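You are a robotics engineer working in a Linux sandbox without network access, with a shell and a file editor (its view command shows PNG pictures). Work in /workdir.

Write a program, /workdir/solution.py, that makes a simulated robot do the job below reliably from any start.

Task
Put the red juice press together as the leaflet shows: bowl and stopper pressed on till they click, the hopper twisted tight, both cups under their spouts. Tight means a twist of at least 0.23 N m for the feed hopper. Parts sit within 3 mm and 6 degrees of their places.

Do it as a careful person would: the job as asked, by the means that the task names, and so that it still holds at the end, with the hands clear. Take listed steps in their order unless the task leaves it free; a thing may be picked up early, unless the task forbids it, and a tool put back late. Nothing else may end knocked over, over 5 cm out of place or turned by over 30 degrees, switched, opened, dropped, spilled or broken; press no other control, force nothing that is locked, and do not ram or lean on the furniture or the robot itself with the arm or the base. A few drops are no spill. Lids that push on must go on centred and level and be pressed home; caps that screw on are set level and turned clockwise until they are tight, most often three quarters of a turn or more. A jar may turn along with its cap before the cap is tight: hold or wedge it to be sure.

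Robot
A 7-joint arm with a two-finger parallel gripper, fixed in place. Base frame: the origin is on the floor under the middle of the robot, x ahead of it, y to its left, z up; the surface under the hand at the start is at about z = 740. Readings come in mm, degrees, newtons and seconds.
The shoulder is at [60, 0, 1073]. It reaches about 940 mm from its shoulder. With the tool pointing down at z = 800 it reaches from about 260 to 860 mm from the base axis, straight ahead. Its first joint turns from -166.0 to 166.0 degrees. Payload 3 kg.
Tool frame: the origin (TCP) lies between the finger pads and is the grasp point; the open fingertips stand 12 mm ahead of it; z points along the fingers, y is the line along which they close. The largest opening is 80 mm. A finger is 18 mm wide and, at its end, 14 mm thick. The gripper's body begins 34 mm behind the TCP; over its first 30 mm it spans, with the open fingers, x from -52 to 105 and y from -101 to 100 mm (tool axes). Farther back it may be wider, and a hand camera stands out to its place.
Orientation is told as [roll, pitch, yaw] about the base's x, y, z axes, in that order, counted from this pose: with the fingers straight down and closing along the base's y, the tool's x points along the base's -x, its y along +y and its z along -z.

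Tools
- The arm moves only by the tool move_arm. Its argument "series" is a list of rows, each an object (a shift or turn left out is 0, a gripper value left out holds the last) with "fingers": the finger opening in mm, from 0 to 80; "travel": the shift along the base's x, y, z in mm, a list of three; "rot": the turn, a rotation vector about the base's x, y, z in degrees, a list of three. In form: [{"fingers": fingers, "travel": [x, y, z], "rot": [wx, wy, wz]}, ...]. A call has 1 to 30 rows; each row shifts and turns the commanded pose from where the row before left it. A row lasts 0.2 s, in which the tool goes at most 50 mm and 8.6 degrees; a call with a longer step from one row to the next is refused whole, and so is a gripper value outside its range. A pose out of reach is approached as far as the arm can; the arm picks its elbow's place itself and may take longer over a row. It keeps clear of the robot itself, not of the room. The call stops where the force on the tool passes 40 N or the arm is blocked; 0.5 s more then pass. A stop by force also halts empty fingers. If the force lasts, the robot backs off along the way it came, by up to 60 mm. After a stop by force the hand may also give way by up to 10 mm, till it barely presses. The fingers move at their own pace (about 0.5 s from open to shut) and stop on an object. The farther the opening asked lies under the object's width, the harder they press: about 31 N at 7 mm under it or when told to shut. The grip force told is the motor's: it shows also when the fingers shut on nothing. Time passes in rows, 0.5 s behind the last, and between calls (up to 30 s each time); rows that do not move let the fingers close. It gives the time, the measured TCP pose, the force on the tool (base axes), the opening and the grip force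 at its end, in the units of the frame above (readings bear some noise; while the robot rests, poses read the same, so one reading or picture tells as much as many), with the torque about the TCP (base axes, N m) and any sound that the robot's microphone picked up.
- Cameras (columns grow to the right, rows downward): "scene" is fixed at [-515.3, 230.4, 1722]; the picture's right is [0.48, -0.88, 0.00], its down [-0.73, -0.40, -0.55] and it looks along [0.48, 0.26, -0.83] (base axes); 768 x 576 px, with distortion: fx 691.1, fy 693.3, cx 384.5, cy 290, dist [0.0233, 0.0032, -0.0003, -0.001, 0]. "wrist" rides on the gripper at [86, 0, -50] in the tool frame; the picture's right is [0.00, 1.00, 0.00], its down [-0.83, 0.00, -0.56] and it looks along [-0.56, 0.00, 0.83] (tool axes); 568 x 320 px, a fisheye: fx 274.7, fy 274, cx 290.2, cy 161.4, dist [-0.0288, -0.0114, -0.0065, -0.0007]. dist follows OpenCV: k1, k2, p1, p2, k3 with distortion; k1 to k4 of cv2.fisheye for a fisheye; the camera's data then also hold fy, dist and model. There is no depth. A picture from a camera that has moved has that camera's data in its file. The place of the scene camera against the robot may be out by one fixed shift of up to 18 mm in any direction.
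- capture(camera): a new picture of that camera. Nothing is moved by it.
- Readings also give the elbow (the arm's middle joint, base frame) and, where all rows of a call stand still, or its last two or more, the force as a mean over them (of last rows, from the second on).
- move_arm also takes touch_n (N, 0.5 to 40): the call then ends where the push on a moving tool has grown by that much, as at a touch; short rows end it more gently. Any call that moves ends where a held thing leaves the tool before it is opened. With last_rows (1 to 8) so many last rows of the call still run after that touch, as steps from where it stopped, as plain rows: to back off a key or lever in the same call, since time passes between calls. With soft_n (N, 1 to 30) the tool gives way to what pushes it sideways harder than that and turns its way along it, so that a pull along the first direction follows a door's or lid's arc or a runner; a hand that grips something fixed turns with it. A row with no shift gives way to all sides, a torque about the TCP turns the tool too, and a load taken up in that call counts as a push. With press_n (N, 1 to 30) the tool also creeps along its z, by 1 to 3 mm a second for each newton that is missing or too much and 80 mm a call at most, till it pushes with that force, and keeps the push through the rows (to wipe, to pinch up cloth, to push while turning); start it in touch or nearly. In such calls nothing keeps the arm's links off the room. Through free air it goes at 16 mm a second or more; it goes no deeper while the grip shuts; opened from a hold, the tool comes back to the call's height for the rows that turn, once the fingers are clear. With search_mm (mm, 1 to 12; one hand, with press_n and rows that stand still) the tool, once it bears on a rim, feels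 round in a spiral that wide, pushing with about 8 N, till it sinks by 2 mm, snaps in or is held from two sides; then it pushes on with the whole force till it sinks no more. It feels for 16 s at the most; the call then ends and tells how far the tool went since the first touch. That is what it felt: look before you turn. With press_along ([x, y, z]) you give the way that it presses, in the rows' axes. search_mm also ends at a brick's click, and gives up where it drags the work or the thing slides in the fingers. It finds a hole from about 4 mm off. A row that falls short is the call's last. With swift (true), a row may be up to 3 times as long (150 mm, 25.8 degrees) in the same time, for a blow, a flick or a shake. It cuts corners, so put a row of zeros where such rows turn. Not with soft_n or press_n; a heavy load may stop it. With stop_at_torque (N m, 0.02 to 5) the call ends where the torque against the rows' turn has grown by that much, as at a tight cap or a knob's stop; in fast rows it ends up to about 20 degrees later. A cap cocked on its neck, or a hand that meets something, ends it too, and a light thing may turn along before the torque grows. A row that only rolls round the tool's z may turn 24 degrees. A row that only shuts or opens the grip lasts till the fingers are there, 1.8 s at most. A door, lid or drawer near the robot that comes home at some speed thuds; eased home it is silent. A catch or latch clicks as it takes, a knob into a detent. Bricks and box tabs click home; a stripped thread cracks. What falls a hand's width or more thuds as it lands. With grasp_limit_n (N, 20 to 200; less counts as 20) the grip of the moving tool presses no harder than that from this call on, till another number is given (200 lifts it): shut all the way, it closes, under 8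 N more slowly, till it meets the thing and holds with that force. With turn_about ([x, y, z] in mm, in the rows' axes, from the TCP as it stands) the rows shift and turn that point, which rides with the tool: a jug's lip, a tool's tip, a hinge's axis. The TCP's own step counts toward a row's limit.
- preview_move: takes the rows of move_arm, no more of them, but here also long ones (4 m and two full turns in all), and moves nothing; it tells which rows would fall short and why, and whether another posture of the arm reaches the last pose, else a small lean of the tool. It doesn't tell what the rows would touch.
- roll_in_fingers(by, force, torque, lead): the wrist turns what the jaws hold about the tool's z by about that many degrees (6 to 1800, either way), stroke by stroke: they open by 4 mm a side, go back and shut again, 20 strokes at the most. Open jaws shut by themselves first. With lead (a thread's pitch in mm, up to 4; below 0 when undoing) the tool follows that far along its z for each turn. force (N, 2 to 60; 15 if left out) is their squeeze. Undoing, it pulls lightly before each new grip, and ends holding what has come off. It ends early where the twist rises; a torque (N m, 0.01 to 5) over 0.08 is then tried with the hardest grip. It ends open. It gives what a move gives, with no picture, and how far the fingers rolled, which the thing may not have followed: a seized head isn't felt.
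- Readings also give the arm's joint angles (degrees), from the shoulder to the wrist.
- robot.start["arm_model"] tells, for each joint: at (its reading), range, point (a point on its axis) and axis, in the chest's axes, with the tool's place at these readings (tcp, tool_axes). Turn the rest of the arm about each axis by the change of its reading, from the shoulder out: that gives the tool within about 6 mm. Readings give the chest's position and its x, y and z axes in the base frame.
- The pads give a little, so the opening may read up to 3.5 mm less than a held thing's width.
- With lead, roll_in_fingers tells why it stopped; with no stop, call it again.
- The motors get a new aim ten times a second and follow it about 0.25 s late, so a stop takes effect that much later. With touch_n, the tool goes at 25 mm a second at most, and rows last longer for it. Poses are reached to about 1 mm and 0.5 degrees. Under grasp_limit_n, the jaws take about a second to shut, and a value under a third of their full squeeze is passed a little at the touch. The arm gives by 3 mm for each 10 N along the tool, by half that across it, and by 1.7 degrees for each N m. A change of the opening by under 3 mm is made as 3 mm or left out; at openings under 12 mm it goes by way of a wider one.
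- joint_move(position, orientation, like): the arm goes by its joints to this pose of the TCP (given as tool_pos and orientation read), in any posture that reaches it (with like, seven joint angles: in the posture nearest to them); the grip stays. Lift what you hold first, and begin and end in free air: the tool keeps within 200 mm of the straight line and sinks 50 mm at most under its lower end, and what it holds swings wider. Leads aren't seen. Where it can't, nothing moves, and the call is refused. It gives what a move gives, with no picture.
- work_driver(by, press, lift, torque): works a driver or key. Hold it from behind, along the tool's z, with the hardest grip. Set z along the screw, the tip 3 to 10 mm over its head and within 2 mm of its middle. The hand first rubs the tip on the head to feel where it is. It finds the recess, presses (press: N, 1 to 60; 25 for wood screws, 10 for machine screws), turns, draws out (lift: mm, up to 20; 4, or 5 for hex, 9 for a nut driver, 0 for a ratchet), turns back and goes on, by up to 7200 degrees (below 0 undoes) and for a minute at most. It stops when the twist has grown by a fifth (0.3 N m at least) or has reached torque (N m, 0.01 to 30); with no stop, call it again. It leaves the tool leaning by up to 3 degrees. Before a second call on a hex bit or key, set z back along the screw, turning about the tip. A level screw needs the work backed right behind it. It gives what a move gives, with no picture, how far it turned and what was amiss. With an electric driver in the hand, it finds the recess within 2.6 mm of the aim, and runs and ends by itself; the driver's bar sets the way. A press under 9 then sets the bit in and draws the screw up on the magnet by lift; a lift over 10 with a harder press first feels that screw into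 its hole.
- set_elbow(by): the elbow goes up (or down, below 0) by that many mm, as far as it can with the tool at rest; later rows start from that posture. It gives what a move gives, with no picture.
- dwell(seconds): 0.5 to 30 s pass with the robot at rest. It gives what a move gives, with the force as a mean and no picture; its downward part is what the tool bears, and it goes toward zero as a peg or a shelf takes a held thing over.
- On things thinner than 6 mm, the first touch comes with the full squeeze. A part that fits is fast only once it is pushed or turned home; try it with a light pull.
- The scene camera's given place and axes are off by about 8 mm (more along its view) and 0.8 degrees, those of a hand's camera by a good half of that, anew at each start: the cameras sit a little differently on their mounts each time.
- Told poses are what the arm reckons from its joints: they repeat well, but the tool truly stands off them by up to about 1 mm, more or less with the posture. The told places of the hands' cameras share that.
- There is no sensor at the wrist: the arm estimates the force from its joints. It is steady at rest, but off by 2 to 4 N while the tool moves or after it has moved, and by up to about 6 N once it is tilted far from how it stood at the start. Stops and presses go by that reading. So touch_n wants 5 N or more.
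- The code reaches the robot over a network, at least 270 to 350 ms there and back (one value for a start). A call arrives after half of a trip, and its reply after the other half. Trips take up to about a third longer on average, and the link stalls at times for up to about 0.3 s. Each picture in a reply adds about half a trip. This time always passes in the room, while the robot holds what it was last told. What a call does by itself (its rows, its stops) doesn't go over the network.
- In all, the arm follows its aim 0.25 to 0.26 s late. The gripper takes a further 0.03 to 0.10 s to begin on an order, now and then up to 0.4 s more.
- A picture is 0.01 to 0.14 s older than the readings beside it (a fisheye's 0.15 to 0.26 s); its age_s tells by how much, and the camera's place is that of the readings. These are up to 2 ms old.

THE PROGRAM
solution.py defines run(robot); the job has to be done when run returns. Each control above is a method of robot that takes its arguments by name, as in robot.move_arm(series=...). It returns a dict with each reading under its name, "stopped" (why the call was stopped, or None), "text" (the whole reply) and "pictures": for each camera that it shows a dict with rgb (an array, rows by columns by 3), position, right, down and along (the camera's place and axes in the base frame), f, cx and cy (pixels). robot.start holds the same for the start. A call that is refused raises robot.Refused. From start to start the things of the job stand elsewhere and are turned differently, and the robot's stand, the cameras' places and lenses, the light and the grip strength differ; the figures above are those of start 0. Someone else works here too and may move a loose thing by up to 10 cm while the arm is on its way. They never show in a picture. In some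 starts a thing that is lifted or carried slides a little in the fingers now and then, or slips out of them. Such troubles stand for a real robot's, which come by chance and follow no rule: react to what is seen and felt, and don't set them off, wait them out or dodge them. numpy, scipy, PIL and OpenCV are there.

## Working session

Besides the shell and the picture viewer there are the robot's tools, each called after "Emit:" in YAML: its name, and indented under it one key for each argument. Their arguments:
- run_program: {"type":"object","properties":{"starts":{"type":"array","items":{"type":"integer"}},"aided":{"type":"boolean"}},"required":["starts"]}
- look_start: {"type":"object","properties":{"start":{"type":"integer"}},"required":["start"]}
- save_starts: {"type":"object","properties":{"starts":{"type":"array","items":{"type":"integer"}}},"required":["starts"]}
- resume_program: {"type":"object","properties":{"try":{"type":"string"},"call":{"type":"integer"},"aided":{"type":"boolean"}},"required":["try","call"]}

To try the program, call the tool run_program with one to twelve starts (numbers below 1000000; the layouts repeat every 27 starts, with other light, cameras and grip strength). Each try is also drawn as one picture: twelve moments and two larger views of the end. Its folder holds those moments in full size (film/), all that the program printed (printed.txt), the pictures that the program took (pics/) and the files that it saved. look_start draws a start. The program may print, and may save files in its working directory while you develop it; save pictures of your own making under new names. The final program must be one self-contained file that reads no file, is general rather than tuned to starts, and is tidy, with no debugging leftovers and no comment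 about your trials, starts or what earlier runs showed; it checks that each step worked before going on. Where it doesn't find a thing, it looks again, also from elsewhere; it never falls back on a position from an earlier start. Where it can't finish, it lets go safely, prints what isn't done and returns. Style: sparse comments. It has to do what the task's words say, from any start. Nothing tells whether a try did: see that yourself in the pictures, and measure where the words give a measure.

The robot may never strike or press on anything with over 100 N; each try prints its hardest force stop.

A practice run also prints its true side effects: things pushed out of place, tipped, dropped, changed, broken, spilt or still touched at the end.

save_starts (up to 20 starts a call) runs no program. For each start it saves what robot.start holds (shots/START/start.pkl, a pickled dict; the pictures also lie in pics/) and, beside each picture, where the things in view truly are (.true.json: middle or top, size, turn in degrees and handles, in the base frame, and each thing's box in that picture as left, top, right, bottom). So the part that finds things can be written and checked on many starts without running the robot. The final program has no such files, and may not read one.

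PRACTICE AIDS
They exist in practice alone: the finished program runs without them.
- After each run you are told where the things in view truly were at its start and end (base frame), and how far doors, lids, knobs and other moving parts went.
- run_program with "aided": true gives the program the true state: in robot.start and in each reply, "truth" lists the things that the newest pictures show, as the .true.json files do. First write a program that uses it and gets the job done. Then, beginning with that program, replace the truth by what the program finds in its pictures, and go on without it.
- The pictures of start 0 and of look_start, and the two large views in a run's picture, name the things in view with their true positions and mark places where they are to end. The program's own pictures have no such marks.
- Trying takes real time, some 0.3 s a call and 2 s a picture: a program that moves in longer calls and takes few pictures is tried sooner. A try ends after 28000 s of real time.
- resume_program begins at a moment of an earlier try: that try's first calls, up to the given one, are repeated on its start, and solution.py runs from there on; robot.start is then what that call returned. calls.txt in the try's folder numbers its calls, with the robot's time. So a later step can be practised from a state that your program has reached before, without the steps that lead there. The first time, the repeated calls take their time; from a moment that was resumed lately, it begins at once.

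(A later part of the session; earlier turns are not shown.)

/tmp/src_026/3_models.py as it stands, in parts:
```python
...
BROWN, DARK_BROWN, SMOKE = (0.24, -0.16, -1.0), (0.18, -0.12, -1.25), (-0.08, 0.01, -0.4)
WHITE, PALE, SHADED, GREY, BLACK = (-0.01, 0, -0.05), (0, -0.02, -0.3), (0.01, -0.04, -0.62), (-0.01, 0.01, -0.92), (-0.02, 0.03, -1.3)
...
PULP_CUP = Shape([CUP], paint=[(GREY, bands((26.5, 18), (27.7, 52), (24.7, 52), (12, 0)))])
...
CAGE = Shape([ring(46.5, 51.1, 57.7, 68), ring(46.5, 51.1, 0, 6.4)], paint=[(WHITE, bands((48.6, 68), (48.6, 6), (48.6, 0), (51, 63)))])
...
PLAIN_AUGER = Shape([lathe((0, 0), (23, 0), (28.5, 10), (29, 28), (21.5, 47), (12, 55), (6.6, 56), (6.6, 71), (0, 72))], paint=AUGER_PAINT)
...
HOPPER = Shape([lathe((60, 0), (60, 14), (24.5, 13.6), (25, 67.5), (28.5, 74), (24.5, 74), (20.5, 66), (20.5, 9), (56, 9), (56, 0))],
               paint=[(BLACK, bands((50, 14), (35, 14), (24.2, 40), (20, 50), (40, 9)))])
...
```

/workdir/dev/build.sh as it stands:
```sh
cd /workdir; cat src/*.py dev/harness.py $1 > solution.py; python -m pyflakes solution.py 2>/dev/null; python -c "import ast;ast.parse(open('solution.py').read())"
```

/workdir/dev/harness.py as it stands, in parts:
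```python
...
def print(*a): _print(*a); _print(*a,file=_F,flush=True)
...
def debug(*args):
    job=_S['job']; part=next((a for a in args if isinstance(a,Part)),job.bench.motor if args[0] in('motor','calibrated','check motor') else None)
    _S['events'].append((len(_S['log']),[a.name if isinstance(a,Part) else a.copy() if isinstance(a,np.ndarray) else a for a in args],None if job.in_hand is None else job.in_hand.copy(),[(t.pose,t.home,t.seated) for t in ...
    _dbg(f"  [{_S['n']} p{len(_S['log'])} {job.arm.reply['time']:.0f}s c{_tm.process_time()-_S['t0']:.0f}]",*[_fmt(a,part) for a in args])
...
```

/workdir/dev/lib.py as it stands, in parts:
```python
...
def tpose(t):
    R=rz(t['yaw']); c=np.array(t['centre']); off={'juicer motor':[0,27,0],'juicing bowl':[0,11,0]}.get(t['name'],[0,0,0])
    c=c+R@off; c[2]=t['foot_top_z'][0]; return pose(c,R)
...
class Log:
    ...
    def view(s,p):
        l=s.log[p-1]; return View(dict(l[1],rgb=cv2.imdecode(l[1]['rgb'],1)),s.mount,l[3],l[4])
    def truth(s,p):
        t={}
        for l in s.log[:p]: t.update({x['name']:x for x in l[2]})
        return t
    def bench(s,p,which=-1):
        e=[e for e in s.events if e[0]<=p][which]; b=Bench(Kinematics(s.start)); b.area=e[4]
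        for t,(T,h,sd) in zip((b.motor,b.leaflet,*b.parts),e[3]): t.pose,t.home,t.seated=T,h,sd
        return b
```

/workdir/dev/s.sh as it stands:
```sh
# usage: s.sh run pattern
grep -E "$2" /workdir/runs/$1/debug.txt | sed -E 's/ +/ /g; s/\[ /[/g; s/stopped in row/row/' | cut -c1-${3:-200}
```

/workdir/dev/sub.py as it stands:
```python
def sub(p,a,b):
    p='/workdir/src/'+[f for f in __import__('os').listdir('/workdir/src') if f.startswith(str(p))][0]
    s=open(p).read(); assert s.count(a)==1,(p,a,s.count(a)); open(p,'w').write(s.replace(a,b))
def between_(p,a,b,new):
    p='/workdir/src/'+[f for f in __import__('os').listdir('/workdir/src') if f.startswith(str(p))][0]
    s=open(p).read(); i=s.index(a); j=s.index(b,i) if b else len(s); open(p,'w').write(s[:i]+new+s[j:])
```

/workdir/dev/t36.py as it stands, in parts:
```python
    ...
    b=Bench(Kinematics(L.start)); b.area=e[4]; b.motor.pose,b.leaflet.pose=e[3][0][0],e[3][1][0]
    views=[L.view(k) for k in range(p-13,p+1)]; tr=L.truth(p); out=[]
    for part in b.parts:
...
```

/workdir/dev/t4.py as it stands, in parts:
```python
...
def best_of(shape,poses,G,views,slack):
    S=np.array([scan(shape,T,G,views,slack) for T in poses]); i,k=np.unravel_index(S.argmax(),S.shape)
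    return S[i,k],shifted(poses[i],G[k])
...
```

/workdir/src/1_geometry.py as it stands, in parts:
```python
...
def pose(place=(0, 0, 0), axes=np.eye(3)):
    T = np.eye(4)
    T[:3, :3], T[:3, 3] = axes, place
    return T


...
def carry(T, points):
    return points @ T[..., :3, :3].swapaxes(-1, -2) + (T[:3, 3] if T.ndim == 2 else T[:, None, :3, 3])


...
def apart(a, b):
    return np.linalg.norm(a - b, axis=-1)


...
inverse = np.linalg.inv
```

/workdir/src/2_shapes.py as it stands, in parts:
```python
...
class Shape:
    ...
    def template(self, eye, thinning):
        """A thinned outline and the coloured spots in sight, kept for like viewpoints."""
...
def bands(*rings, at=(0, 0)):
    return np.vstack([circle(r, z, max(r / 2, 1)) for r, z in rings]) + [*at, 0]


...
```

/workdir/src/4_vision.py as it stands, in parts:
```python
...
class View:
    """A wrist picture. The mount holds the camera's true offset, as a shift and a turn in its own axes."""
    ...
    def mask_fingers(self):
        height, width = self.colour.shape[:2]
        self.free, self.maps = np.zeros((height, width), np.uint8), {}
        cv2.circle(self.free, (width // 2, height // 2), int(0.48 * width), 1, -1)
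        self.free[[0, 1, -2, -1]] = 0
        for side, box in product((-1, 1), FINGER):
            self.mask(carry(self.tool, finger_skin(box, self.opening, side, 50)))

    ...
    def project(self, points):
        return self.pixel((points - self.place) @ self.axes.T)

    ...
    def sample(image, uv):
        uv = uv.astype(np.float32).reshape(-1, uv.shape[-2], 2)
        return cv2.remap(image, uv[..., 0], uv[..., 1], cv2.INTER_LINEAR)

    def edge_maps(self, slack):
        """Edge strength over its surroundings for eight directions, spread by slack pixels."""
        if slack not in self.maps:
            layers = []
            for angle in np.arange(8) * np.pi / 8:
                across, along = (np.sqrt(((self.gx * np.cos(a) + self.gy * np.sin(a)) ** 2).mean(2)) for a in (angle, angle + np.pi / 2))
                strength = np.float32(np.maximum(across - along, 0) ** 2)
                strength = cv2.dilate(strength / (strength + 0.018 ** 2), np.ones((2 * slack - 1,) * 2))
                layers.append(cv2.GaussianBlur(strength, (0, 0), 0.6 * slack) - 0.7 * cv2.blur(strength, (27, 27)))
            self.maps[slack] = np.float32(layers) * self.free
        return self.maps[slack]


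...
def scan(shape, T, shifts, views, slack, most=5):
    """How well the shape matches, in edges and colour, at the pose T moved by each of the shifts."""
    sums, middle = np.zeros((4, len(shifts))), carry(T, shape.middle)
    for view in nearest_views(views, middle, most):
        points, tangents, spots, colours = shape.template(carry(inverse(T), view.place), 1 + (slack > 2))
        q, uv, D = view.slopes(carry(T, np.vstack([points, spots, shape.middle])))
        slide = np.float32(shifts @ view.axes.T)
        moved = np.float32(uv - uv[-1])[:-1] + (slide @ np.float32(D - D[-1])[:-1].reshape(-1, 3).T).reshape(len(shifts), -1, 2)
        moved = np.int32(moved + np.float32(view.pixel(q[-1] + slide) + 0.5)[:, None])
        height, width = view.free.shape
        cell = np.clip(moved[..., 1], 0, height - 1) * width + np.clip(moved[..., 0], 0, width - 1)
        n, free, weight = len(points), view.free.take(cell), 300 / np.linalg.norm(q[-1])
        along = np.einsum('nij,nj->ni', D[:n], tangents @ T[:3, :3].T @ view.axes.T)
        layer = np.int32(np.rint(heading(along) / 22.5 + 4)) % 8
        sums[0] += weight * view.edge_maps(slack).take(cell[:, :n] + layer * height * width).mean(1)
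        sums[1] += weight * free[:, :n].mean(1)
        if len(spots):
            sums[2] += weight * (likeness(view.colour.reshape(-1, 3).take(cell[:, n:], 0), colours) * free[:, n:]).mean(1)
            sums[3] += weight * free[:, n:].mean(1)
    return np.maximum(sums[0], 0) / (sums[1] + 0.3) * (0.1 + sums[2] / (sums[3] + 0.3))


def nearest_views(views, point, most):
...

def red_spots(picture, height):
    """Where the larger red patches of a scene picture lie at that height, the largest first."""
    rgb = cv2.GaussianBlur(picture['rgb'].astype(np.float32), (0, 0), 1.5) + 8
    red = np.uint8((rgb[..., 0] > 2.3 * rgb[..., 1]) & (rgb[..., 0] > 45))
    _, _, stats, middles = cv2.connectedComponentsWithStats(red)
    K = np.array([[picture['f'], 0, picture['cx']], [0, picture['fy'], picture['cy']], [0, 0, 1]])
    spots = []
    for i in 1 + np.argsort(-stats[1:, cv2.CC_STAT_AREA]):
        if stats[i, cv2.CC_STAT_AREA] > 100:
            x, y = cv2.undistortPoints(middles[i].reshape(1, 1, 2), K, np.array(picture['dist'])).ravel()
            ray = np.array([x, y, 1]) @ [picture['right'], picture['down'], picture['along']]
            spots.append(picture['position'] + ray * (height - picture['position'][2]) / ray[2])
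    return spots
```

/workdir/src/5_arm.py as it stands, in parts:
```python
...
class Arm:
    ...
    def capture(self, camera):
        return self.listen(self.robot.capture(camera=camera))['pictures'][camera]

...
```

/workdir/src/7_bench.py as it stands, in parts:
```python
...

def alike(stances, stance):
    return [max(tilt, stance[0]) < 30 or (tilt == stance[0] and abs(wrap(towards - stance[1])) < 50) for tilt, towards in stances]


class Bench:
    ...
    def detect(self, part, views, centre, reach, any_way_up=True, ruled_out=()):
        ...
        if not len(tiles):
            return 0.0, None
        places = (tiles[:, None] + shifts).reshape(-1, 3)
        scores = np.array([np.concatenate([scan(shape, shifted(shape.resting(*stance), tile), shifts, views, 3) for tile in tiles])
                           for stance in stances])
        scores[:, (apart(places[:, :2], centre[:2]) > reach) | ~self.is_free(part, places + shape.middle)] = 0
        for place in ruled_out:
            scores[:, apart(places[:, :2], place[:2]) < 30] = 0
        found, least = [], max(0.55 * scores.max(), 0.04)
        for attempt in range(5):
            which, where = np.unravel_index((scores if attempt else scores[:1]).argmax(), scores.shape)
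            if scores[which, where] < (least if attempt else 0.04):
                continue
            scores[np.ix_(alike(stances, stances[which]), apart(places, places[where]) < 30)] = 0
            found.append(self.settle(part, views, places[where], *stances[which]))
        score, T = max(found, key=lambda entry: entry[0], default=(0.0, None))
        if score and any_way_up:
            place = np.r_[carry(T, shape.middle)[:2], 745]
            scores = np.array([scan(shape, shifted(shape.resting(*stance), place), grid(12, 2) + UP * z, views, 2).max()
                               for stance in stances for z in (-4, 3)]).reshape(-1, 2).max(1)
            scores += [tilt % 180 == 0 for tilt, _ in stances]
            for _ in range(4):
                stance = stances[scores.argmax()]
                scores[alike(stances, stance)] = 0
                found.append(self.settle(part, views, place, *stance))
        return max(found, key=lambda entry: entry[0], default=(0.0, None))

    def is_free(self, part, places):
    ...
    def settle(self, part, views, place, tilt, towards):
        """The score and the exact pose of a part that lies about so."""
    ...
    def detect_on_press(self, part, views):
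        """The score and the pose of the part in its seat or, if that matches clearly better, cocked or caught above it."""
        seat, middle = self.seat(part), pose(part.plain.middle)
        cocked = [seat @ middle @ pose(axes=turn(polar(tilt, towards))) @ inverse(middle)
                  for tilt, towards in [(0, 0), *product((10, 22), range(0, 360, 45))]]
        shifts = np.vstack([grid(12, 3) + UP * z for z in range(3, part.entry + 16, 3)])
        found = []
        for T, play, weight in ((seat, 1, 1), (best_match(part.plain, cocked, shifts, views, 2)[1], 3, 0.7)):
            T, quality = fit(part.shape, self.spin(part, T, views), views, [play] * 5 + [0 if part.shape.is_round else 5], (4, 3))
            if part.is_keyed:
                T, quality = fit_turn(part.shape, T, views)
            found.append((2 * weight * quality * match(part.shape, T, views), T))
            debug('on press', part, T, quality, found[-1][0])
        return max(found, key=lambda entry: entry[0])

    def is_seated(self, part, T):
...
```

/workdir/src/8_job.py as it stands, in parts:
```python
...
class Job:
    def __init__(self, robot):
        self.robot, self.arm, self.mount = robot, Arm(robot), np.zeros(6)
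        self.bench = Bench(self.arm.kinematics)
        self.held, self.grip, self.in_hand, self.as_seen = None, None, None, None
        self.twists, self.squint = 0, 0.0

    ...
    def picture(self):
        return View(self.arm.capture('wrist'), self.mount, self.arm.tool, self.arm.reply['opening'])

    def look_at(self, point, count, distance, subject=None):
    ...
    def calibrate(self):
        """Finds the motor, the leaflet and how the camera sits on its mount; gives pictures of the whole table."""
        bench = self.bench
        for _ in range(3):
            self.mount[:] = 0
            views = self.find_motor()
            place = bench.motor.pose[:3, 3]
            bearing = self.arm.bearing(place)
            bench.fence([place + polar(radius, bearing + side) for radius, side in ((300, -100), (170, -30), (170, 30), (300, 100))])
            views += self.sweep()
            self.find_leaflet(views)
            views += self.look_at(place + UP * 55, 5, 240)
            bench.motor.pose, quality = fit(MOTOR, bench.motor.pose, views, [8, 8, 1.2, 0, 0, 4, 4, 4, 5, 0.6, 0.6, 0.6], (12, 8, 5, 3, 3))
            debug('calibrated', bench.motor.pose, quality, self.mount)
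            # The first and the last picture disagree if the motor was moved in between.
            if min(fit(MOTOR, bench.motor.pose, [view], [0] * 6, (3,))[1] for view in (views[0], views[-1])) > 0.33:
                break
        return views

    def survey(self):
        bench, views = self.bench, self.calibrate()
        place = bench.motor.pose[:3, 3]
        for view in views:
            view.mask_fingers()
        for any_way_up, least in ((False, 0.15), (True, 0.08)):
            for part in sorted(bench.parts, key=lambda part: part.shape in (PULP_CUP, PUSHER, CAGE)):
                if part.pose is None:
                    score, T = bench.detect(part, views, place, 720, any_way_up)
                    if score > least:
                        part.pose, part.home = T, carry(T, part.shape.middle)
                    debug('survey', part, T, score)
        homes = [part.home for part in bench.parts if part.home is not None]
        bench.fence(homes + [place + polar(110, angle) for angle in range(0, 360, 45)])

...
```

```bash
cd /workdir; cat > dev/t37.py <<'E'
exec(open('/workdir/dev/lib.py').read())
TN={'juice cup':'juice cup','pulp cup':'pulp cup','bowl':'juicing bowl','wiper cage':'wiper cage','strainer':'strainer basket','auger':'auger','hopper':'feed hopper','pusher':'pusher','stopper':'spout stopper'}
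def seen(shape,T,views,col):
    out=[]
    for v in nearest_views(views,carry(T,shape.middle),5):
        _,_,s,c=shape.template(carry(inverse(T),v.place),1); k=np.abs(c-col).sum(1)<1e-6
        if k.any():
            uv=v.project(carry(T,s[k])); f=v.sample(v.free,uv)[0]>0; out+=list(v.sample(v.colour,uv)[0][f])
    return np.median(out,0)
for run in sys.argv[1:]:
    L=Log(run); e=[e for e in L.events if e[1][0]=='calibrated'][-1]; p=e[0]
    views=[L.view(k) for k in range(p-13,p+1)]; tr=L.truth(p); M=e[1][1]
    top=np.median(np.vstack([v.sample(v.colour,v.project(carry(M,bands((30,98),(45,98)))))[0] for v in views[:3]+views[-5:]]),0)
    print(run[9:],'top',top,'aug',seen(PLAIN_AUGER,tpose(tr['auger']),views,DARK_BROWN),'cup',seen(PULP_CUP,tpose(tr['pulp cup']),views,GREY),'cage',seen(CAGE,tpose(tr['wiper cage']),views,WHITE),'hop',seen(HOPPER,tpose(tr['feed hopper']),views,BLACK),flush=True)
E
python dev/t37.py 063_start133 063_start121 063_start124 063_start128 063_start129 063_start130 063_start131 063_start132 035_start54 035_start56 035_start71 062_start120 062_start122 062_start123 062_start126 062_start127 042_start61 042_start62 042_start64 042_start65 042_start83 042_start98
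```

```text
133 top [-0.01 -0.02 -0.24] aug [ 0.21 -0.11 -1.09] cup [ 0.01 -0.03 -1.11] cage [-0.02 -0.02  0.07] hop [-0.04  0.03 -1.34]
121 top [ 0.02 -0.04 -0.24] aug [ 0.25 -0.21 -1.28] cup [ 0.02 -0.04 -0.93] cage [-0.   -0.05  0.05] hop [-0.    0.01 -1.26]
124 top [ 0.07 -0.03 -0.26] aug [ 0.34 -0.23 -1.37] cup [ 0.07 -0.   -0.87] cage [ 0.02 -0.01  0.15] hop [ 0.06  0.02 -1.38]
128 top [ 0.02  0.01 -0.25] aug [ 0.24 -0.13 -1.34] cup [ 0.01  0.   -1.01] cage [ 0.03 -0.03 -0.11] hop [-0.01  0.07 -1.29]
129 top [ 0.01 -0.04 -0.23] aug [ 0.25 -0.22 -1.38] cup [-0.02 -0.01 -0.95] cage [-0.04 -0.02  0.1 ] hop [-0.01  0.01 -1.29]
130 top [ 0.01 -0.02 -0.22] aug [ 0.27 -0.18 -1.33] cup [-0.02  0.02 -0.95] cage [-0.02 -0.01  0.2 ] hop [-0.02  0.03 -1.27]
131 top [ 0.03 -0.02 -0.24] aug [ 0.27 -0.17 -1.29] cup [ 0.01  0.01 -0.91] cage [ 0.02 -0.02  0.1 ] hop [ 0.01  0.02 -1.32]
132 top [-0.07  0.02 -0.27] aug [ 0.18 -0.15 -1.22] cup [-0.1   0.06 -0.77] cage [-0.12  0.04  0.13] hop [-0.09  0.08 -1.18]
54 top [-0.01 -0.01 -0.27] aug [ 0.24 -0.18 -1.2 ] cup [-0.03  0.02 -0.78] cage [-0.04 -0.02 -0.05] hop [-0.03  0.04 -1.33]
56 top [-0.02 -0.01 -0.3 ] aug [ 0.26 -0.2  -1.19] cup [-0.03 -0.01 -1.03] cage [-0.02 -0.03 -0.09] hop [-0.05  0.05 -1.33]
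71 top [ 0.05  0.01 -0.15] aug [ 0.3  -0.15 -1.28] cup [ 0.05  0.02 -0.75] cage [ 0.06 -0.03 -0.  ] hop [ 0.03  0.06 -1.26]
120 top [ 0.01 -0.03 -0.25] aug [ 0.25 -0.21 -1.39] cup [-0.02 -0.   -0.9 ] cage [-0.03 -0.02  0.1 ] hop [-0.01  0.02 -1.26]
122 top [ 0.01  0.03 -0.23] aug [ 0.25 -0.15 -1.32] cup [ 0.    0.04 -1.13] cage [-0.04  0.03  0.18] hop [-0.02  0.08 -1.24]
123 top [-0.02 -0.   -0.24] aug [ 0.22 -0.17 -1.11] cup [-0.04  0.01 -0.91] cage [-0.06  0.01  0.05] hop [-0.05  0.06 -1.18]
126 top [ 0.01  0.01 -0.23] aug [ 0.25 -0.15 -1.24] cup [ 0.01  0.04 -0.66] cage [-0.02  0.03  0.15] hop [-0.01  0.07 -1.23]
127 top [ 0.   -0.01 -0.25] aug [ 0.25 -0.2  -1.25] cup [-0.01 -0.01 -0.76] cage [ 0.02 -0.05 -0.08] hop [-0.02  0.05 -1.23]
61 top [ 0.05 -0.02 -0.23] aug [ 0.27 -0.14 -1.1 ] cup [ 0.02  0.01 -0.88] cage [ 0.02 -0.02  0.07] hop [ 0.02  0.04 -1.3 ]
62 top [ 0.01 -0.02 -0.25] aug [ 0.25 -0.16 -1.27] cup [ 0.02 -0.03 -0.87] cage [-0.02 -0.01  0.09] hop [-0.02  0.04 -1.29]
64 top [ 0.01  0.01 -0.31] aug [ 0.26 -0.16 -1.42] cup [ 0.    0.02 -0.79] cage [-0.02  0.01  0.09] hop [-0.02  0.07 -1.34]
65 top [ 0.01 -0.04 -0.27] aug [ 0.24 -0.2  -1.34] cup [ 0.   -0.03 -0.89] cage [-0.03 -0.01  0.18] hop [-0.02  0.01 -1.22]
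83 top [ 0.01 -0.03 -0.31] aug [ 0.28 -0.21 -1.29] cup [ 0.   -0.02 -1.01] cage [ 0.   -0.04 -0.08] hop [-0.02  0.04 -1.33]
98 top [ 0.01 -0.   -0.18] aug [ 0.29 -0.17 -1.33] cup [ 0.02  0.   -0.76] cage [ 0.02 -0.04 -0.04] hop [-0.01  0.04 -1.29]
```

```bash
cd /workdir; cat > /tmp/e.py <<'E'
exec(open('/workdir/dev/sub.py').read())
between_(7,'''        found, least = [], max(''','''        if score and any_way_up:''','''        found, least = [(0.0, None)], max(0.55 * scores.max(), 0.04)
        for attempt in range(12):
            which, where = np.unravel_index((scores if attempt else scores[:1]).argmax(), scores.shape)
            if scores[which, where] > (least if attempt else 0.04) and (attempt < 5 or best_of(found)[0] < 0.15):
                scores[np.ix_(alike(stances, stances[which]), apart(places, places[where]) < 30)] = 0
                found.append(self.settle(part, views, places[where], *stances[which]))
        score, T = best_of(found)
''')
sub(7,'''        return max(found, key=lambda entry: entry[0], default=(0.0, None))
''','''        return best_of(found)
''')
sub(7,'''        return max(found, key=lambda entry: entry[0])
''','''        return best_of(found)
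''')
sub(7,'''def alike(''','''def best_of(scored):
    return max(scored, key=lambda entry: entry[0])


def alike(''')
sub(4,'''def red_spots(''','''def colour_cast(motor, views):
    """How far the camera tints the motor's grey top."""
    top = carry(motor, bands((30, 98), (45, 98)))
    seen = np.vstack([view.sample(view.colour, view.project(top))[0] for view in nearest_views(views, top[0], 8)])
    return np.clip(np.median(seen, 0) - [0.01, -0.015, 0], -0.15, 0.15) * [1, 1, 0]


def red_spots(''')
sub(8,'''        self.robot, self.arm, self.mount = robot, Arm(robot), np.zeros(6)''','''        self.robot, self.arm, self.mount, self.cast = robot, Arm(robot), np.zeros(6), np.zeros(3)''')
sub(8,'''        return View(self.arm.capture('wrist'), self.mount, self.arm.tool, self.arm.reply['opening'])
''','''        view = View(self.arm.capture('wrist'), self.mount, self.arm.tool, self.arm.reply['opening'])
        view.colour -= self.cast
        return view
''')
sub(8,'''        place = bench.motor.pose[:3, 3]
        for view in views:
            view.mask_fingers()
''','''        place, self.cast = bench.motor.pose[:3, 3], colour_cast(bench.motor.pose, views)
        for view in views:
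            view.colour -= self.cast
            view.mask_fingers()
''')
E
python /tmp/e.py; sed -i 's/tr=L.truth(p); out=\[\]/tr=L.truth(p); out=[]; cast=colour_cast(b.motor.pose,views); [v.colour.__isub__(cast) for v in views]/' dev/t35.py dev/t36.py
(python dev/t35.py 063_start133 063_start121 063_start124 063_start128 063_start129 063_start130 063_start131 063_start132 035_start54 035_start56 035_start71 > /tmp/a.txt &  python dev/t35.py 062_start120 062_start122 062_start123 062_start126 062_start127 042_start61 042_start62 042_start64 042_start65 042_start83 042_start98 > /tmp/b.txt; wait); cat /tmp/a.txt /tmp/b.txt; python dev/t36.py 063_start124 063_start132 035_start71 062_start122
```

```text
063_start133 40s ['bowl 0.14 e2 t0/0', 'hopper 0.40 e5 t8/6', 'bowl* 0.14 e2 t0/0']
063_start121 10s []
063_start124 38s ['bowl 0.15 e1 t0/0', 'bowl* 0.15 e1 t0/0']
063_start128 10s []
063_start129 10s []
063_start130 21s ['stopper 0.08 e3 t0/0', 'stopper* 0.11 e5 t97/0']
063_start131 9s []
063_start132 7s []
035_start54 9s []
035_start56 8s []
035_start71 8s ['stopper 0.42 e7 t0/180']
062_start120 23s ['stopper 0.08 e3 t0/0', 'stopper* 0.13 e6 t85/0']
062_start122 11s []
062_start123 10s []
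062_start126 12s []
062_start127 11s []
042_start61 9s []
042_start62 9s []
042_start64 10s []
042_start65 10s []
042_start83 9s []
042_start98 12s ['stopper 0.42 e7 t0/180']
start124 | juic 0.20/0.09 | pulp 0.23/0.12 | bowl 0.18/0.08 | wipe 0.22/0.15 | stra 0.30/0.11 | auge 0.13/0.13 #1 | hopp 0.34/0.14 | push 0.25/0.11 | stop 0.38/0.16
start132 | juic 0.30/0.08 | pulp 0.39/0.15 | bowl 0.19/0.09 | wipe 0.26/0.15 | stra 0.32/0.12 | auge 0.21/0.12 | hopp 0.36/0.10 | push 0.22/0.17 | stop 0.33/0.10
start71 | juic 0.26/0.08 | pulp 0.22/0.15 | bowl 0.16/0.06 | wipe 0.19/0.13 | stra 0.34/0.10 | auge 0.19/0.12 | hopp 0.42/0.11 | push 0.16/0.11 | stop 0.16/0.11
start122 | juic 0.24/0.08 | pulp 0.24/0.15 | bowl 0.16/0.08 | wipe 0.25/0.15 | stra 0.33/0.11 | auge 0.13/0.13 | hopp 0.34/0.11 | push 0.25/0.12 | stop 0.47/0.12
```

```bash
cd /workdir; sed -i 's/((False, 0.15), (True, 0.08))/((False, 0.12), (True, 0.08))/' src/8_job.py; sh dev/build.sh; cat > dev/sum.sh <<'E'
# usage: sum.sh NNN
for d in /workdir/runs/$1_*; do echo "== $(basename $d) $(grep -c lowered $d/debug.txt) lowerings; picks $(grep -c 'as seen' $d/debug.txt); $(grep -E 'HEARD|STOP|SLIDE|POSTURE|joint_move' $d/debug.txt | grep -v 'torque grew' | sed -E 's/ +/ /g; s/stopped in row [0-9]+: //; s/\[.*\]//' | cut -c1-42 | tr '\n' ';' | cut -c1-420)"; done
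E
sh dev/sum.sh 063
```

```text
== 063_start121 0 lowerings; picks 1;  SLIDE juice cup 67  tilt 93 z 769.0; STOP the held thing left the tool; the co; HEARD thud 68; HEARD thud 69;
== 063_start124 9 lowerings; picks 9;  HEARD snap 153; SLIDE pusher 414  tilt 1 z 968.0; HEARD snap 468;
== 063_start128 10 lowerings; picks 9;  HEARD snap 157; HEARD snap 448;
== 063_start129 9 lowerings; picks 9;  HEARD snap 156; HEARD snap 441;
== 063_start130 11 lowerings; picks 13;  HEARD snap 153; SLIDE auger 266  tilt 0 z 784.0; HEARD thud 266; STOP the held thing left the tool; the co; SLIDE stopper 491  tilt 83 z 749.0; STOP the held thing left the tool; the co; HEARD snap 638;
== 063_start131 9 lowerings; picks 9;  HEARD snap 153; HEARD snap 436;
== 063_start132 13 lowerings; picks 10;  HEARD snap 203; HEARD snap 491;
== 063_start133 1 lowerings; picks 1; 
```

Emit:
run_program:
  starts: [133,134,135,136,137,138,139,140,141,142,143,144]
  aided: true

```text
start 133: the program ran to its end; ended at 943 s after 453 calls; force stops 0; side effects: none; picture: runs/064_start133/film.png
truly, at the start (base frame, mm): juicer motor middle [472.0, 501.0, 804.0], turned 145.0 degrees; juice cup middle [36.0, 599.0, 784.0], turned -85.0 degrees; pulp cup middle [426.0, 232.0, 782.0], turned 140.0 degrees; wiper cage middle [197.0, 814.0, 782.0], turned -30.0 degrees; strainer basket middle [652.0, 183.0, 785.0], turned 61.0 degrees; auger middle [714.0, 63.0, 780.0], turned -165.0 degrees; pusher middle [644.0, 361.0, 788.0], turned -72.0 degrees; juicing bowl middle [320.0, 698.0, 789.0], turned 151.0 degrees; feed hopper middle [814.0, 268.0, 784.0], turned -160.0 degrees; spout stopper middle [210.0, 554.0, 759.0], turned 48.0 degrees; white draining board middle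 [625.0, 203.0, 744.0], turned -48.0 degrees
truly, at the end (base frame, mm): juicer motor middle [472.0, 501.0, 804.0], turned 145.0 degrees; juice cup middle [559.0, 508.0, 788.0], turned -53.0 degrees; pulp cup middle [448.0, 585.0, 788.0], turned -146.0 degrees; pusher middle [457.0, 479.0, 968.0], turned -19.0 degrees; juicing bowl middle [464.0, 489.0, 879.0], turned 146.0 degrees; feed hopper middle [457.0, 479.0, 949.0], turned -55.0 degrees; spout stopper middle [534.0, 501.0, 868.0], turned -28.0 degrees; juicer leaflet middle [547.0, 832.0, 873.0], turned -42.0 degrees
The juice press is assembled.

start 134: the program ran to its end; ended at 1267 s after 610 calls; force stops 0; side effects: none; picture: runs/064_start134/film.png
truly, at the start (base frame, mm): juicer motor middle [382.0, 462.0, 804.0], turned 37.0 degrees; juice cup middle [104.0, 568.0, 784.0], turned -151.0 degrees; pulp cup middle [434.0, 219.0, 784.0], turned 62.0 degrees; wiper cage middle [13.0, 709.0, 782.0], turned 6.0 degrees; strainer basket middle [635.0, 202.0, 785.0], turned -137.0 degrees; auger middle [524.0, 281.0, 784.0], turned 37.0 degrees; pusher middle [610.0, 386.0, 788.0], turned 128.0 degrees; juicing bowl middle [300.0, 709.0, 789.0], turned 34.0 degrees; feed hopper middle [742.0, 320.0, 785.0], turned 90.0 degrees; spout stopper middle [93.0, 795.0, 759.0], turned 105.0 degrees
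truly, at the end (base frame, mm): juicer motor middle [382.0, 461.0, 804.0], turned 37.0 degrees; juice cup middle [361.0, 377.0, 788.0], turned 132.0 degrees; pusher middle [366.0, 483.0, 968.0], turned 93.0 degrees; juicing bowl middle [373.0, 474.0, 879.0], turned 37.0 degrees; feed hopper middle [366.0, 483.0, 949.0], turned -170.0 degrees; spout stopper middle [362.0, 403.0, 868.0], turned 116.0 degrees; teal draining board middle [150.0, 674.0, 744.0], turned -46.0 degrees
pulp cup: it slipped out of the fingers
stopper: it does not go in
The juice press is assembled.

start 135: the simulator could not run this start; take another

start 136: the simulator could not run this start; take another

start 137: the simulator could not run this start; take another

start 138: the simulator could not run this start; take another

start 139: the simulator could not run this start; take another

start 140: the program ran to its end; ended at 909 s after 465 calls; force stops 0; side effects: none; picture: runs/064_start140/film.png
truly, at the start (base frame, mm): juicer motor middle [599.0, 182.0, 804.0], turned -87.0 degrees; juice cup middle [455.0, 480.0, 784.0], turned 156.0 degrees; pulp cup middle [377.0, -16.0, 781.0], turned -140.0 degrees; wiper cage middle [513.0, 589.0, 782.0], turned -90.0 degrees; strainer basket middle [528.0, -198.0, 785.0], turned -82.0 degrees; auger middle [558.0, -51.0, 784.0], turned 104.0 degrees; pusher middle [657.0, -34.0, 788.0], turned -82.0 degrees; juicing bowl middle [654.0, 420.0, 789.0], turned 108.0 degrees; feed hopper middle [658.0, -214.0, 785.0], turned 0.0 degrees; spout stopper middle [523.0, 466.0, 759.0], turned -170.0 degrees; teal draining board middle [568.0, 491.0, 744.0], turned -99.0 degrees
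truly, at the end (base frame, mm): juicer motor middle [599.0, 182.0, 804.0], turned -87.0 degrees; juice cup middle [540.0, 247.0, 788.0], turned -23.0 degrees; pulp cup middle [548.0, 111.0, 788.0], turned 125.0 degrees; pusher middle [626.0, 183.0, 968.0], turned -104.0 degrees; juicing bowl middle [615.0, 183.0, 879.0], turned -87.0 degrees; feed hopper middle [626.0, 183.0, 949.0], turned -29.0 degrees; spout stopper middle [562.0, 231.0, 868.0], turned 34.0 degrees; white draining board middle [578.0, -126.0, 744.0], turned -82.0 degrees
The juice press is assembled.

start 141: the simulator could not run this start; take another

start 142: the program ran to its end; ended at 1079 s after 501 calls; force stops 0; side effects: none; picture: runs/064_start142/film.png
truly, at the start (base frame, mm): juicer motor middle [35.0, 555.0, 804.0], turned -7.0 degrees; juice cup middle [-264.0, 353.0, 784.0], turned -86.0 degrees; pulp cup middle [371.0, 363.0, 784.0], turned -33.0 degrees; wiper cage middle [-380.0, 421.0, 782.0], turned 57.0 degrees; strainer basket middle [506.0, 457.0, 782.0], turned -2.0 degrees; auger middle [380.0, 446.0, 784.0], turned -94.0 degrees; pusher middle [253.0, 572.0, 788.0], turned -80.0 degrees; juicing bowl middle [-344.0, 628.0, 789.0], turned 19.0 degrees; feed hopper middle [473.0, 630.0, 785.0], turned 119.0 degrees; spout stopper middle [-178.0, 457.0, 759.0], turned -66.0 degrees; white draining board middle [345.0, 527.0, 744.0], turned -1.0 degrees
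truly, at the end (base frame, mm): juicer motor middle [35.0, 555.0, 804.0], turned -7.0 degrees; juice cup middle [-39.0, 508.0, 788.0], turned 16.0 degrees; pulp cup middle [96.0, 493.0, 788.0], turned 107.0 degrees; pusher middle [37.0, 582.0, 968.0], turned -4.0 degrees; juicing bowl middle [36.0, 570.0, 879.0], turned -6.0 degrees; feed hopper middle [38.0, 582.0, 949.0], turned 54.0 degrees; spout stopper middle [-20.0, 526.0, 868.0], turned 107.0 degrees; white draining board middle [345.0, 527.0, 744.0], turned -1.0 degrees
pusher: it has moved
The juice press is assembled.

start 143: the program ran to its end; ended at 1501 s after 743 calls; force stops 0; side effects: none; picture: runs/064_start143/film.png
truly, at the start (base frame, mm): juicer motor middle [465.0, 550.0, 804.0], turned 50.0 degrees; juice cup middle [81.0, 583.0, 781.0], turned -29.0 degrees; pulp cup middle [384.0, 284.0, 780.0], turned 52.0 degrees; wiper cage middle [48.0, 764.0, 782.0], turned 159.0 degrees; strainer basket middle [672.0, 217.0, 785.0], turned -135.0 degrees; auger middle [555.0, 361.0, 784.0], turned 172.0 degrees; pusher middle [638.0, 414.0, 788.0], turned -46.0 degrees; juicing bowl middle [303.0, 779.0, 789.0], turned -156.0 degrees; feed hopper middle [763.0, 356.0, 785.0], turned 91.0 degrees; spout stopper middle [214.0, 609.0, 759.0], turned 55.0 degrees; teal draining board middle [199.0, 725.0, 744.0], turned -42.0 degrees
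truly, at the end (base frame, mm): juicer motor middle [465.0, 550.0, 804.0], turned 50.0 degrees; juice cup middle [464.0, 463.0, 788.0], turned -96.0 degrees; pulp cup middle [551.0, 566.0, 788.0], turned 16.0 degrees; pusher middle [444.0, 567.0, 968.0], turned -137.0 degrees; juicing bowl middle [453.0, 560.0, 879.0], turned 50.0 degrees; feed hopper middle [444.0, 567.0, 949.0], turned -150.0 degrees; spout stopper middle [459.0, 489.0, 868.0], turned -89.0 degrees; teal draining board middle [199.0, 725.0, 744.0], turned -42.0 degrees; white draining board middle [628.0, 294.0, 744.0], turned -46.0 degrees
juice cup: it does not go in
pusher: it slipped out of the fingers
pusher: it slipped out of the fingers
pusher: it slipped out of the fingers
pusher: it slipped out of the fingers
The juice press is assembled.

start 144: the simulator could not run this start; take another
```

```bash
cd /workdir; df -h /workdir /tmp | cat; free -m; du -sh runs pics shots; ls -d runs/064*; ls runs/064_start135 2>/dev/null; sh dev/sum.sh 064
```

```text
Filesystem      Size  Used Avail Use% Mounted on
/dev/vda        252G  6.2G   75G   8% /
/dev/vda        252G  6.2G   75G   8% /
               total        used        free      shared  buff/cache   available
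Mem:            3984         382        3340          13         496        3602
Swap:              0           0           0
4.6G	runs
4.0K	pics
106M	shots
runs/064_start133
runs/064_start134
runs/064_start135
runs/064_start136
runs/064_start137
runs/064_start138
runs/064_start139
runs/064_start140
runs/064_start141
runs/064_start142
runs/064_start143
runs/064_start144
debug.txt
pics
printed.txt
solution.py
trace.txt
== 064_start133 9 lowerings; picks 9;  HEARD snap 156; SLIDE auger 267  tilt 7 z 985.0; HEARD snap 439;
== 064_start134 39 lowerings; picks 11;  SLIDE pulp cup 107  tilt 0 z 784.0; STOP the held thing left the tool; the co; HEARD snap 193; SLIDE auger 308  tilt 0 z 1022.0; HEARD snap 595;
== 064_start135 0 lowerings; picks 0; 
== 064_start136 0 lowerings; picks 0; 
== 064_start137 0 lowerings; picks 0; 
== 064_start138 0 lowerings; picks 0; 
== 064_start139 0 lowerings; picks 0; 
== 064_start140 16 lowerings; picks 9;  joint_move ; HEARD snap 161; HEARD snap 451;
== 064_start141 0 lowerings; picks 0; 
== 064_start142 11 lowerings; picks 9;  HEARD snap 158; SLIDE wiper cage 193  tilt 9 z 964.0; SLIDE auger 273  tilt 0 z 981.0; SLIDE auger 279  tilt 1 z 901.0; SLIDE pusher 421  tilt 35 z 949.0; SLIDE pusher 425  tilt 1 z 1106.0; SLIDE stopper 478  tilt 1 z 1031.0; HEARD snap 487;
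== 064_start143 38 lowerings; picks 14;  SLIDE juice cup 67  tilt 3 z 881.0; HEARD snap 261; SLIDE pusher 480  tilt 80 z 774.0; STOP the held thing left the tool; the co; SLIDE pusher 518  tilt 81 z 781.0; HEARD thud 518; STOP the held thing left the tool; the co; SLIDE pusher 572  tilt 134 z 791.0; HEARD thud 572; STOP the held thing left the tool; the co; SLIDE pusher 609  tilt 85 z 778.0; HEARD thud 609; STOP the held thing left the tool; the co; HEARD 
== 064_start144 0 lowerings; picks 0; 
```

```bash
cd /workdir; for s in 135 136 137 138 139 141 144; do d=runs/064_start$s; echo "== $s $(wc -l < $d/trace.txt) $(ls $d/pics | wc -l) $(stat -c %y $d/solution.py | cut -c12-19) $(stat -c %y $d/trace.txt | cut -c12-19)"; cat $d/printed.txt | tail -3; tail -1 $d/debug.txt | cut -c1-120; tail -1 $d/trace.txt | cut -c1-150; done; for s in 133 134 140 142 143; do d=runs/064_start$s; echo "$s $(stat -c %y $d/solution.py | cut -c12-19) $(stat -c %y $d/trace.txt | cut -c12-19)"; done; ps aux --sort=-%mem | head -5 | cut -c1-200
```

```text
== 135 14 34 22:16:25 22:17:23
  [43 p15 58s c65] survey stopper <[-110.   534.9  747.3] [0. 0. 0.] err[ 0.  -0.1 -0.7] tilt 0/0> 0.69
42 move_arm {} [-48.3  49.   -0.4] t57.6 [15.0, 516.8, 942.1] [-0.1, -0.1, -0.4] F [1.1, -1.1, -0.5] [0.08, 0.0, -0.02] o 80.0 J [81, 6, 14, 132, -2, 
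== 136 15 34 22:16:26 22:17:26
  [44 p15 61s c62] survey strainer <[565.   92.1 746.8] [0. 0. 0.] err[-1.   2.1 -1.2] tilt 0/0> 0.50
43 move_arm {} [-6.1 68.8  0.1] t60.9 [394.4, 475.8, 938.3] [-0.3, 0.2, -40.0] F [0.7, 1.4, 0.0] [-0.15, 0.07, 0.02] o 80.0 J [56, 15, -1, 119, 1, 46,
== 137 17 34 22:16:22 22:17:26
  [46 p15 63s c63] survey auger <[602.7 513.8 739.8] [  0.   -0.  137.5] err[ 0.7 -0.2 -0.2] tilt 0/0> 0.28
45 move_arm {} [10.5 95.8 16.3] t62.9 [475.9, 641.9, 948.0] [-0.1, 0.3, -36.5] F [0.6, 0.2, -0.6] [0.0, -0.07, 0.02] o 79.9 J [68, 50, -18, 64, 15, 69
== 138 15 34 22:16:25 22:17:26
  [44 p15 58s c63] survey stopper <[105.  744.2 747.7] [0. 0. 0.] err[ 1.  -0.8 -0.3] tilt 0/0> 0.62
43 move_arm {} [ 0.7 96.9 16.3] t58.4 [378.8, 625.7, 943.6] [0.0, -0.1, -30.9] F [-0.9, 0.3, 0.7] [-0.1, -0.21, 0.16] o 80.2 J [83, 37, -25, 88, 17, 5
== 139 15 32 22:16:42 22:18:01
  [30 p10 37s c8] leaflet <[ 899.  -451.3  737.3] [  -0.    -0.  -142.5]> 0.18
41 move_arm {} [15.  82.3 -0.5] t56.0 [489.4, -366.2, 925.2] [0.1, -14.3, -40.4] F [-0.2, -2.6, -1.5] [0.1, 0.01, 0.13] o 80.0 J [-28, 11, -12, 134, 5
== 141 15 34 22:16:10 22:17:09
  [44 p15 61s c17] survey strainer <[646.9 224.9 746.4] [-0.  0.  0.] err[-1.1  0.9 -1.6] tilt 0/0> 0.51
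43 move_arm {} [43.  21.2 16.4] t61.3 [371.6, 538.3, 942.8] [-0.1, 0.2, -34.4] F [-1.5, -0.2, -1.0] [-0.06, -0.37, 0.08] o 80.1 J [63, 21, -4, 110, 2,
== 144 16 34 22:16:39 22:17:56
    ELBOW [83.6, 34.3, -20.8, 92.1, 14.2, 55.9, 85.7] 44
44 set_elbow {'by': 100}  t62.5 [337.2, 632.9, 937.5] [0.4, 0.2, -27.6] F [-0.2, -0.4, 0.3] [0.14, 0.05, 0.04] o 79.9 J [84, 34, -21, 92, 14, 56, 86] 
133 22:16:09 22:39:00
134 22:16:41 22:43:10
140 22:16:41 22:39:06
142 22:16:09 22:40:24
143 22:16:09 22:43:57
USER       PID %CPU %MEM    VSZ   RSS TTY      STAT START   TIME COMMAND
root         1  0.5  0.3  66684 14532 ?        S<Ll 12:34   3:03 /process_api --firecracker-init --addr 0.0.0.0:2024 --max-ws-buffer-size 32768 --block-local-connections --log-vsock-port 5002 --contro
agent     9043  0.0  0.1   7112  4196 ?        R    22:44   0:00 ps aux --sort=-%mem
agent      445  0.0  0.0   6172  3632 ?        Ss   12:34   0:00 bash /dev/fd/3
```

```bash
cd /workdir; cat > /tmp/e.py <<'E'
exec(open('/workdir/dev/sub.py').read())
sub(4,'''"""Edge strength over its surroundings for eight directions, spread by slack pixels."""''','''"""Edge strength over its surroundings, in per cent, for eight directions and spread by slack pixels."""''')
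sub(4,'''np.float32(layers) * self.free''','''np.int8(np.rint(100 * np.float32(layers) * self.free))''')
sub(4,'''        sums[0] += weight * view.edge_maps(slack)''','''        sums[0] += weight / 100 * view.edge_maps(slack)''')
E
python /tmp/e.py; python dev/t38.py; sh dev/s.sh 064_start134 "stopper|bowl bowl|lowered|HEARD" 170 | tail -52 | cut -c1-150 | awk '!/lowered/ || NR%3==0'
```

```text
imports 77 MB; peak 77
models 109 MB; peak 109
log 111 MB; peak 131
views 219 MB; peak 219
float32 float32
0.256 0.194 0.15 0.227 0.392 0.207 0.421 0.371 0.46 detect 10.3 277 MB; peak 281
any way 276 MB; peak 294
 [443 p102 913s c148] bowl bowl <[366. 482.8 836.2] [-0. -0. 37.1] err[-0.3 0.1 -1.8] tilt 0/0 yaw 0.1>
 [454 p105 929s c151] locate stopper <[93.1 794.4 747.4] [0. -0. -0.] err[0.1 -0.6 -0.6] tilt 0/0> 0.72
 [459 p106 940s c152] before grasp stopper <[93.1 794.7 747.3] [0. -0. -0.] err[0.1 -0.3 -0.7] tilt 0/0> 0.72 0.41 [-0.03 0.32 -0.08]
 [459 p106 940s c152] grasp stopper <[93.1 794.4 747.4] [0. -0. -0.] err[0.1 -0.6 -0.6] tilt 0/0>
 [464 p107 947s c152] as seen stopper <[92.6 793.8 747.3] [0.1 -0.1 0.4] err[0.6 -1.2 -0.7] tilt 0/0> 0.44 [-0.54 -0. 0.02]
 [470 p108 967s c152] inspect stopper <[362.1 402.8 887.3] [0.1 -0. 0.8] err[0.1 -2.2 0.3] tilt 0/0> 0.41 0.39 [-0.1 0.09 -1.07]
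 [472 p108 974s c152] lowered 8.11 [0.6 0.4 1.4] True
 [477 p108 985s c152] lowered 7.82 [1. 0.9 2.4] True
 [483 p108 1000s c152] lowered 3.11 [3.5 -3. 1.3] True
 [489 p108 1014s c152] lowered 8.31 [2.6 -0.4 2.5] True
 [495 p108 1029s c152] lowered 3.21 [4.6 -2.4 2.4] True
 [503 p109 1041s c152] inspect stopper <[362.5 402.3 887.7] [0. 0. 0.3] err[0.5 -1.8 -0.3] tilt 0/0> 0.38 0.45 [-0.06 0.05 -1. ]
 [505 p109 1048s c153] lowered 7.64 [1.1 -0.4 1.7] True
 [510 p109 1059s c153] lowered 7.84 [0.9 0.2 1.5] True
 [516 p109 1074s c153] lowered 3.04 [3.2 -2.4 0.4] True
 [522 p109 1086s c153] lowered 9.64 [0. -0.3 3.1] True
 [528 p109 1101s c153] lowered 3.24 [2.6 -2.8 3.2] True
stopper: it does not go in
 [536 p110 1123s c153] inspect stopper <[105.5 567.4 777.7] [-0.4 -0.1 83.6] err[1.4 -0.5 -0.3] tilt 0/3> 0.44 0.47 [-0.04 -0.04 -0.4 ]
 [563 p117 1172s c156] bowl bowl <[365.8 482.7 836.4] [-0. -0. 37.1] err[-0.6 -0.1 -1.6] tilt 0/0 yaw 0.1>
 [573 p120 1189s c158] locate stopper <[104.6 568.2 746.9] [-0. -0. -0.] err[0.6 0.2 -1.1] tilt 0/0> 0.66
 [578 p121 1203s c160] before grasp stopper <[104.6 567.9 746.8] [-0. -0. -0.] err[0.6 -0.1 -1.2] tilt 0/0> 0.71 0.41 [0.01 -0.32 -0.15]
 [578 p121 1203s c160] grasp stopper <[104.6 568. 746.8] [0. 0. -0.] err[0.6 0. -1.2] tilt 0/0>
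 [583 p122 1211s c160] as seen stopper <[103.4 567.5 746.5] [0.3 0.3 -0.1] err[-1.5 -0.5 -1.5] tilt 0/0> 0.64 [-0.74 0.12 0.73]
 [589 p123 1228s c160] inspect stopper <[362.4 401.8 887.5] [0.2 -0. -73.3] err[0.4 -0.2 -0.5] tilt 0/0> 0.64 0.64 [-0.03 0.09 -0. ]
 HEARD snap 595
 [596 p123 1243s c160] inserted stopper <[361.8 403.6 855.7] [0.4 0.2 -73.8] err[-0.2 0.5 -1.3] tilt 0/0> 0.64
 [609 p126 1263s c161] on press stopper <[361.9 402.5 855. ] [-0.2 0.4 37.4] err[-0. -0.5 -2. ] tilt 0/0> 0.61 0.47
 [609 p126 1263s c161] on press stopper <[362.3 401.8 855.1] [-2.7 0.2 37.5] err[0.2 -0.7 -1.9] tilt 3/0> 0.60 0.33
 [609 p126 1263s c161] verify stopper <[361.9 402.5 855. ] [-0.2 0.4 37.4] err[-0. -0.5 -2. ] tilt 0/0> 0.47 True
```

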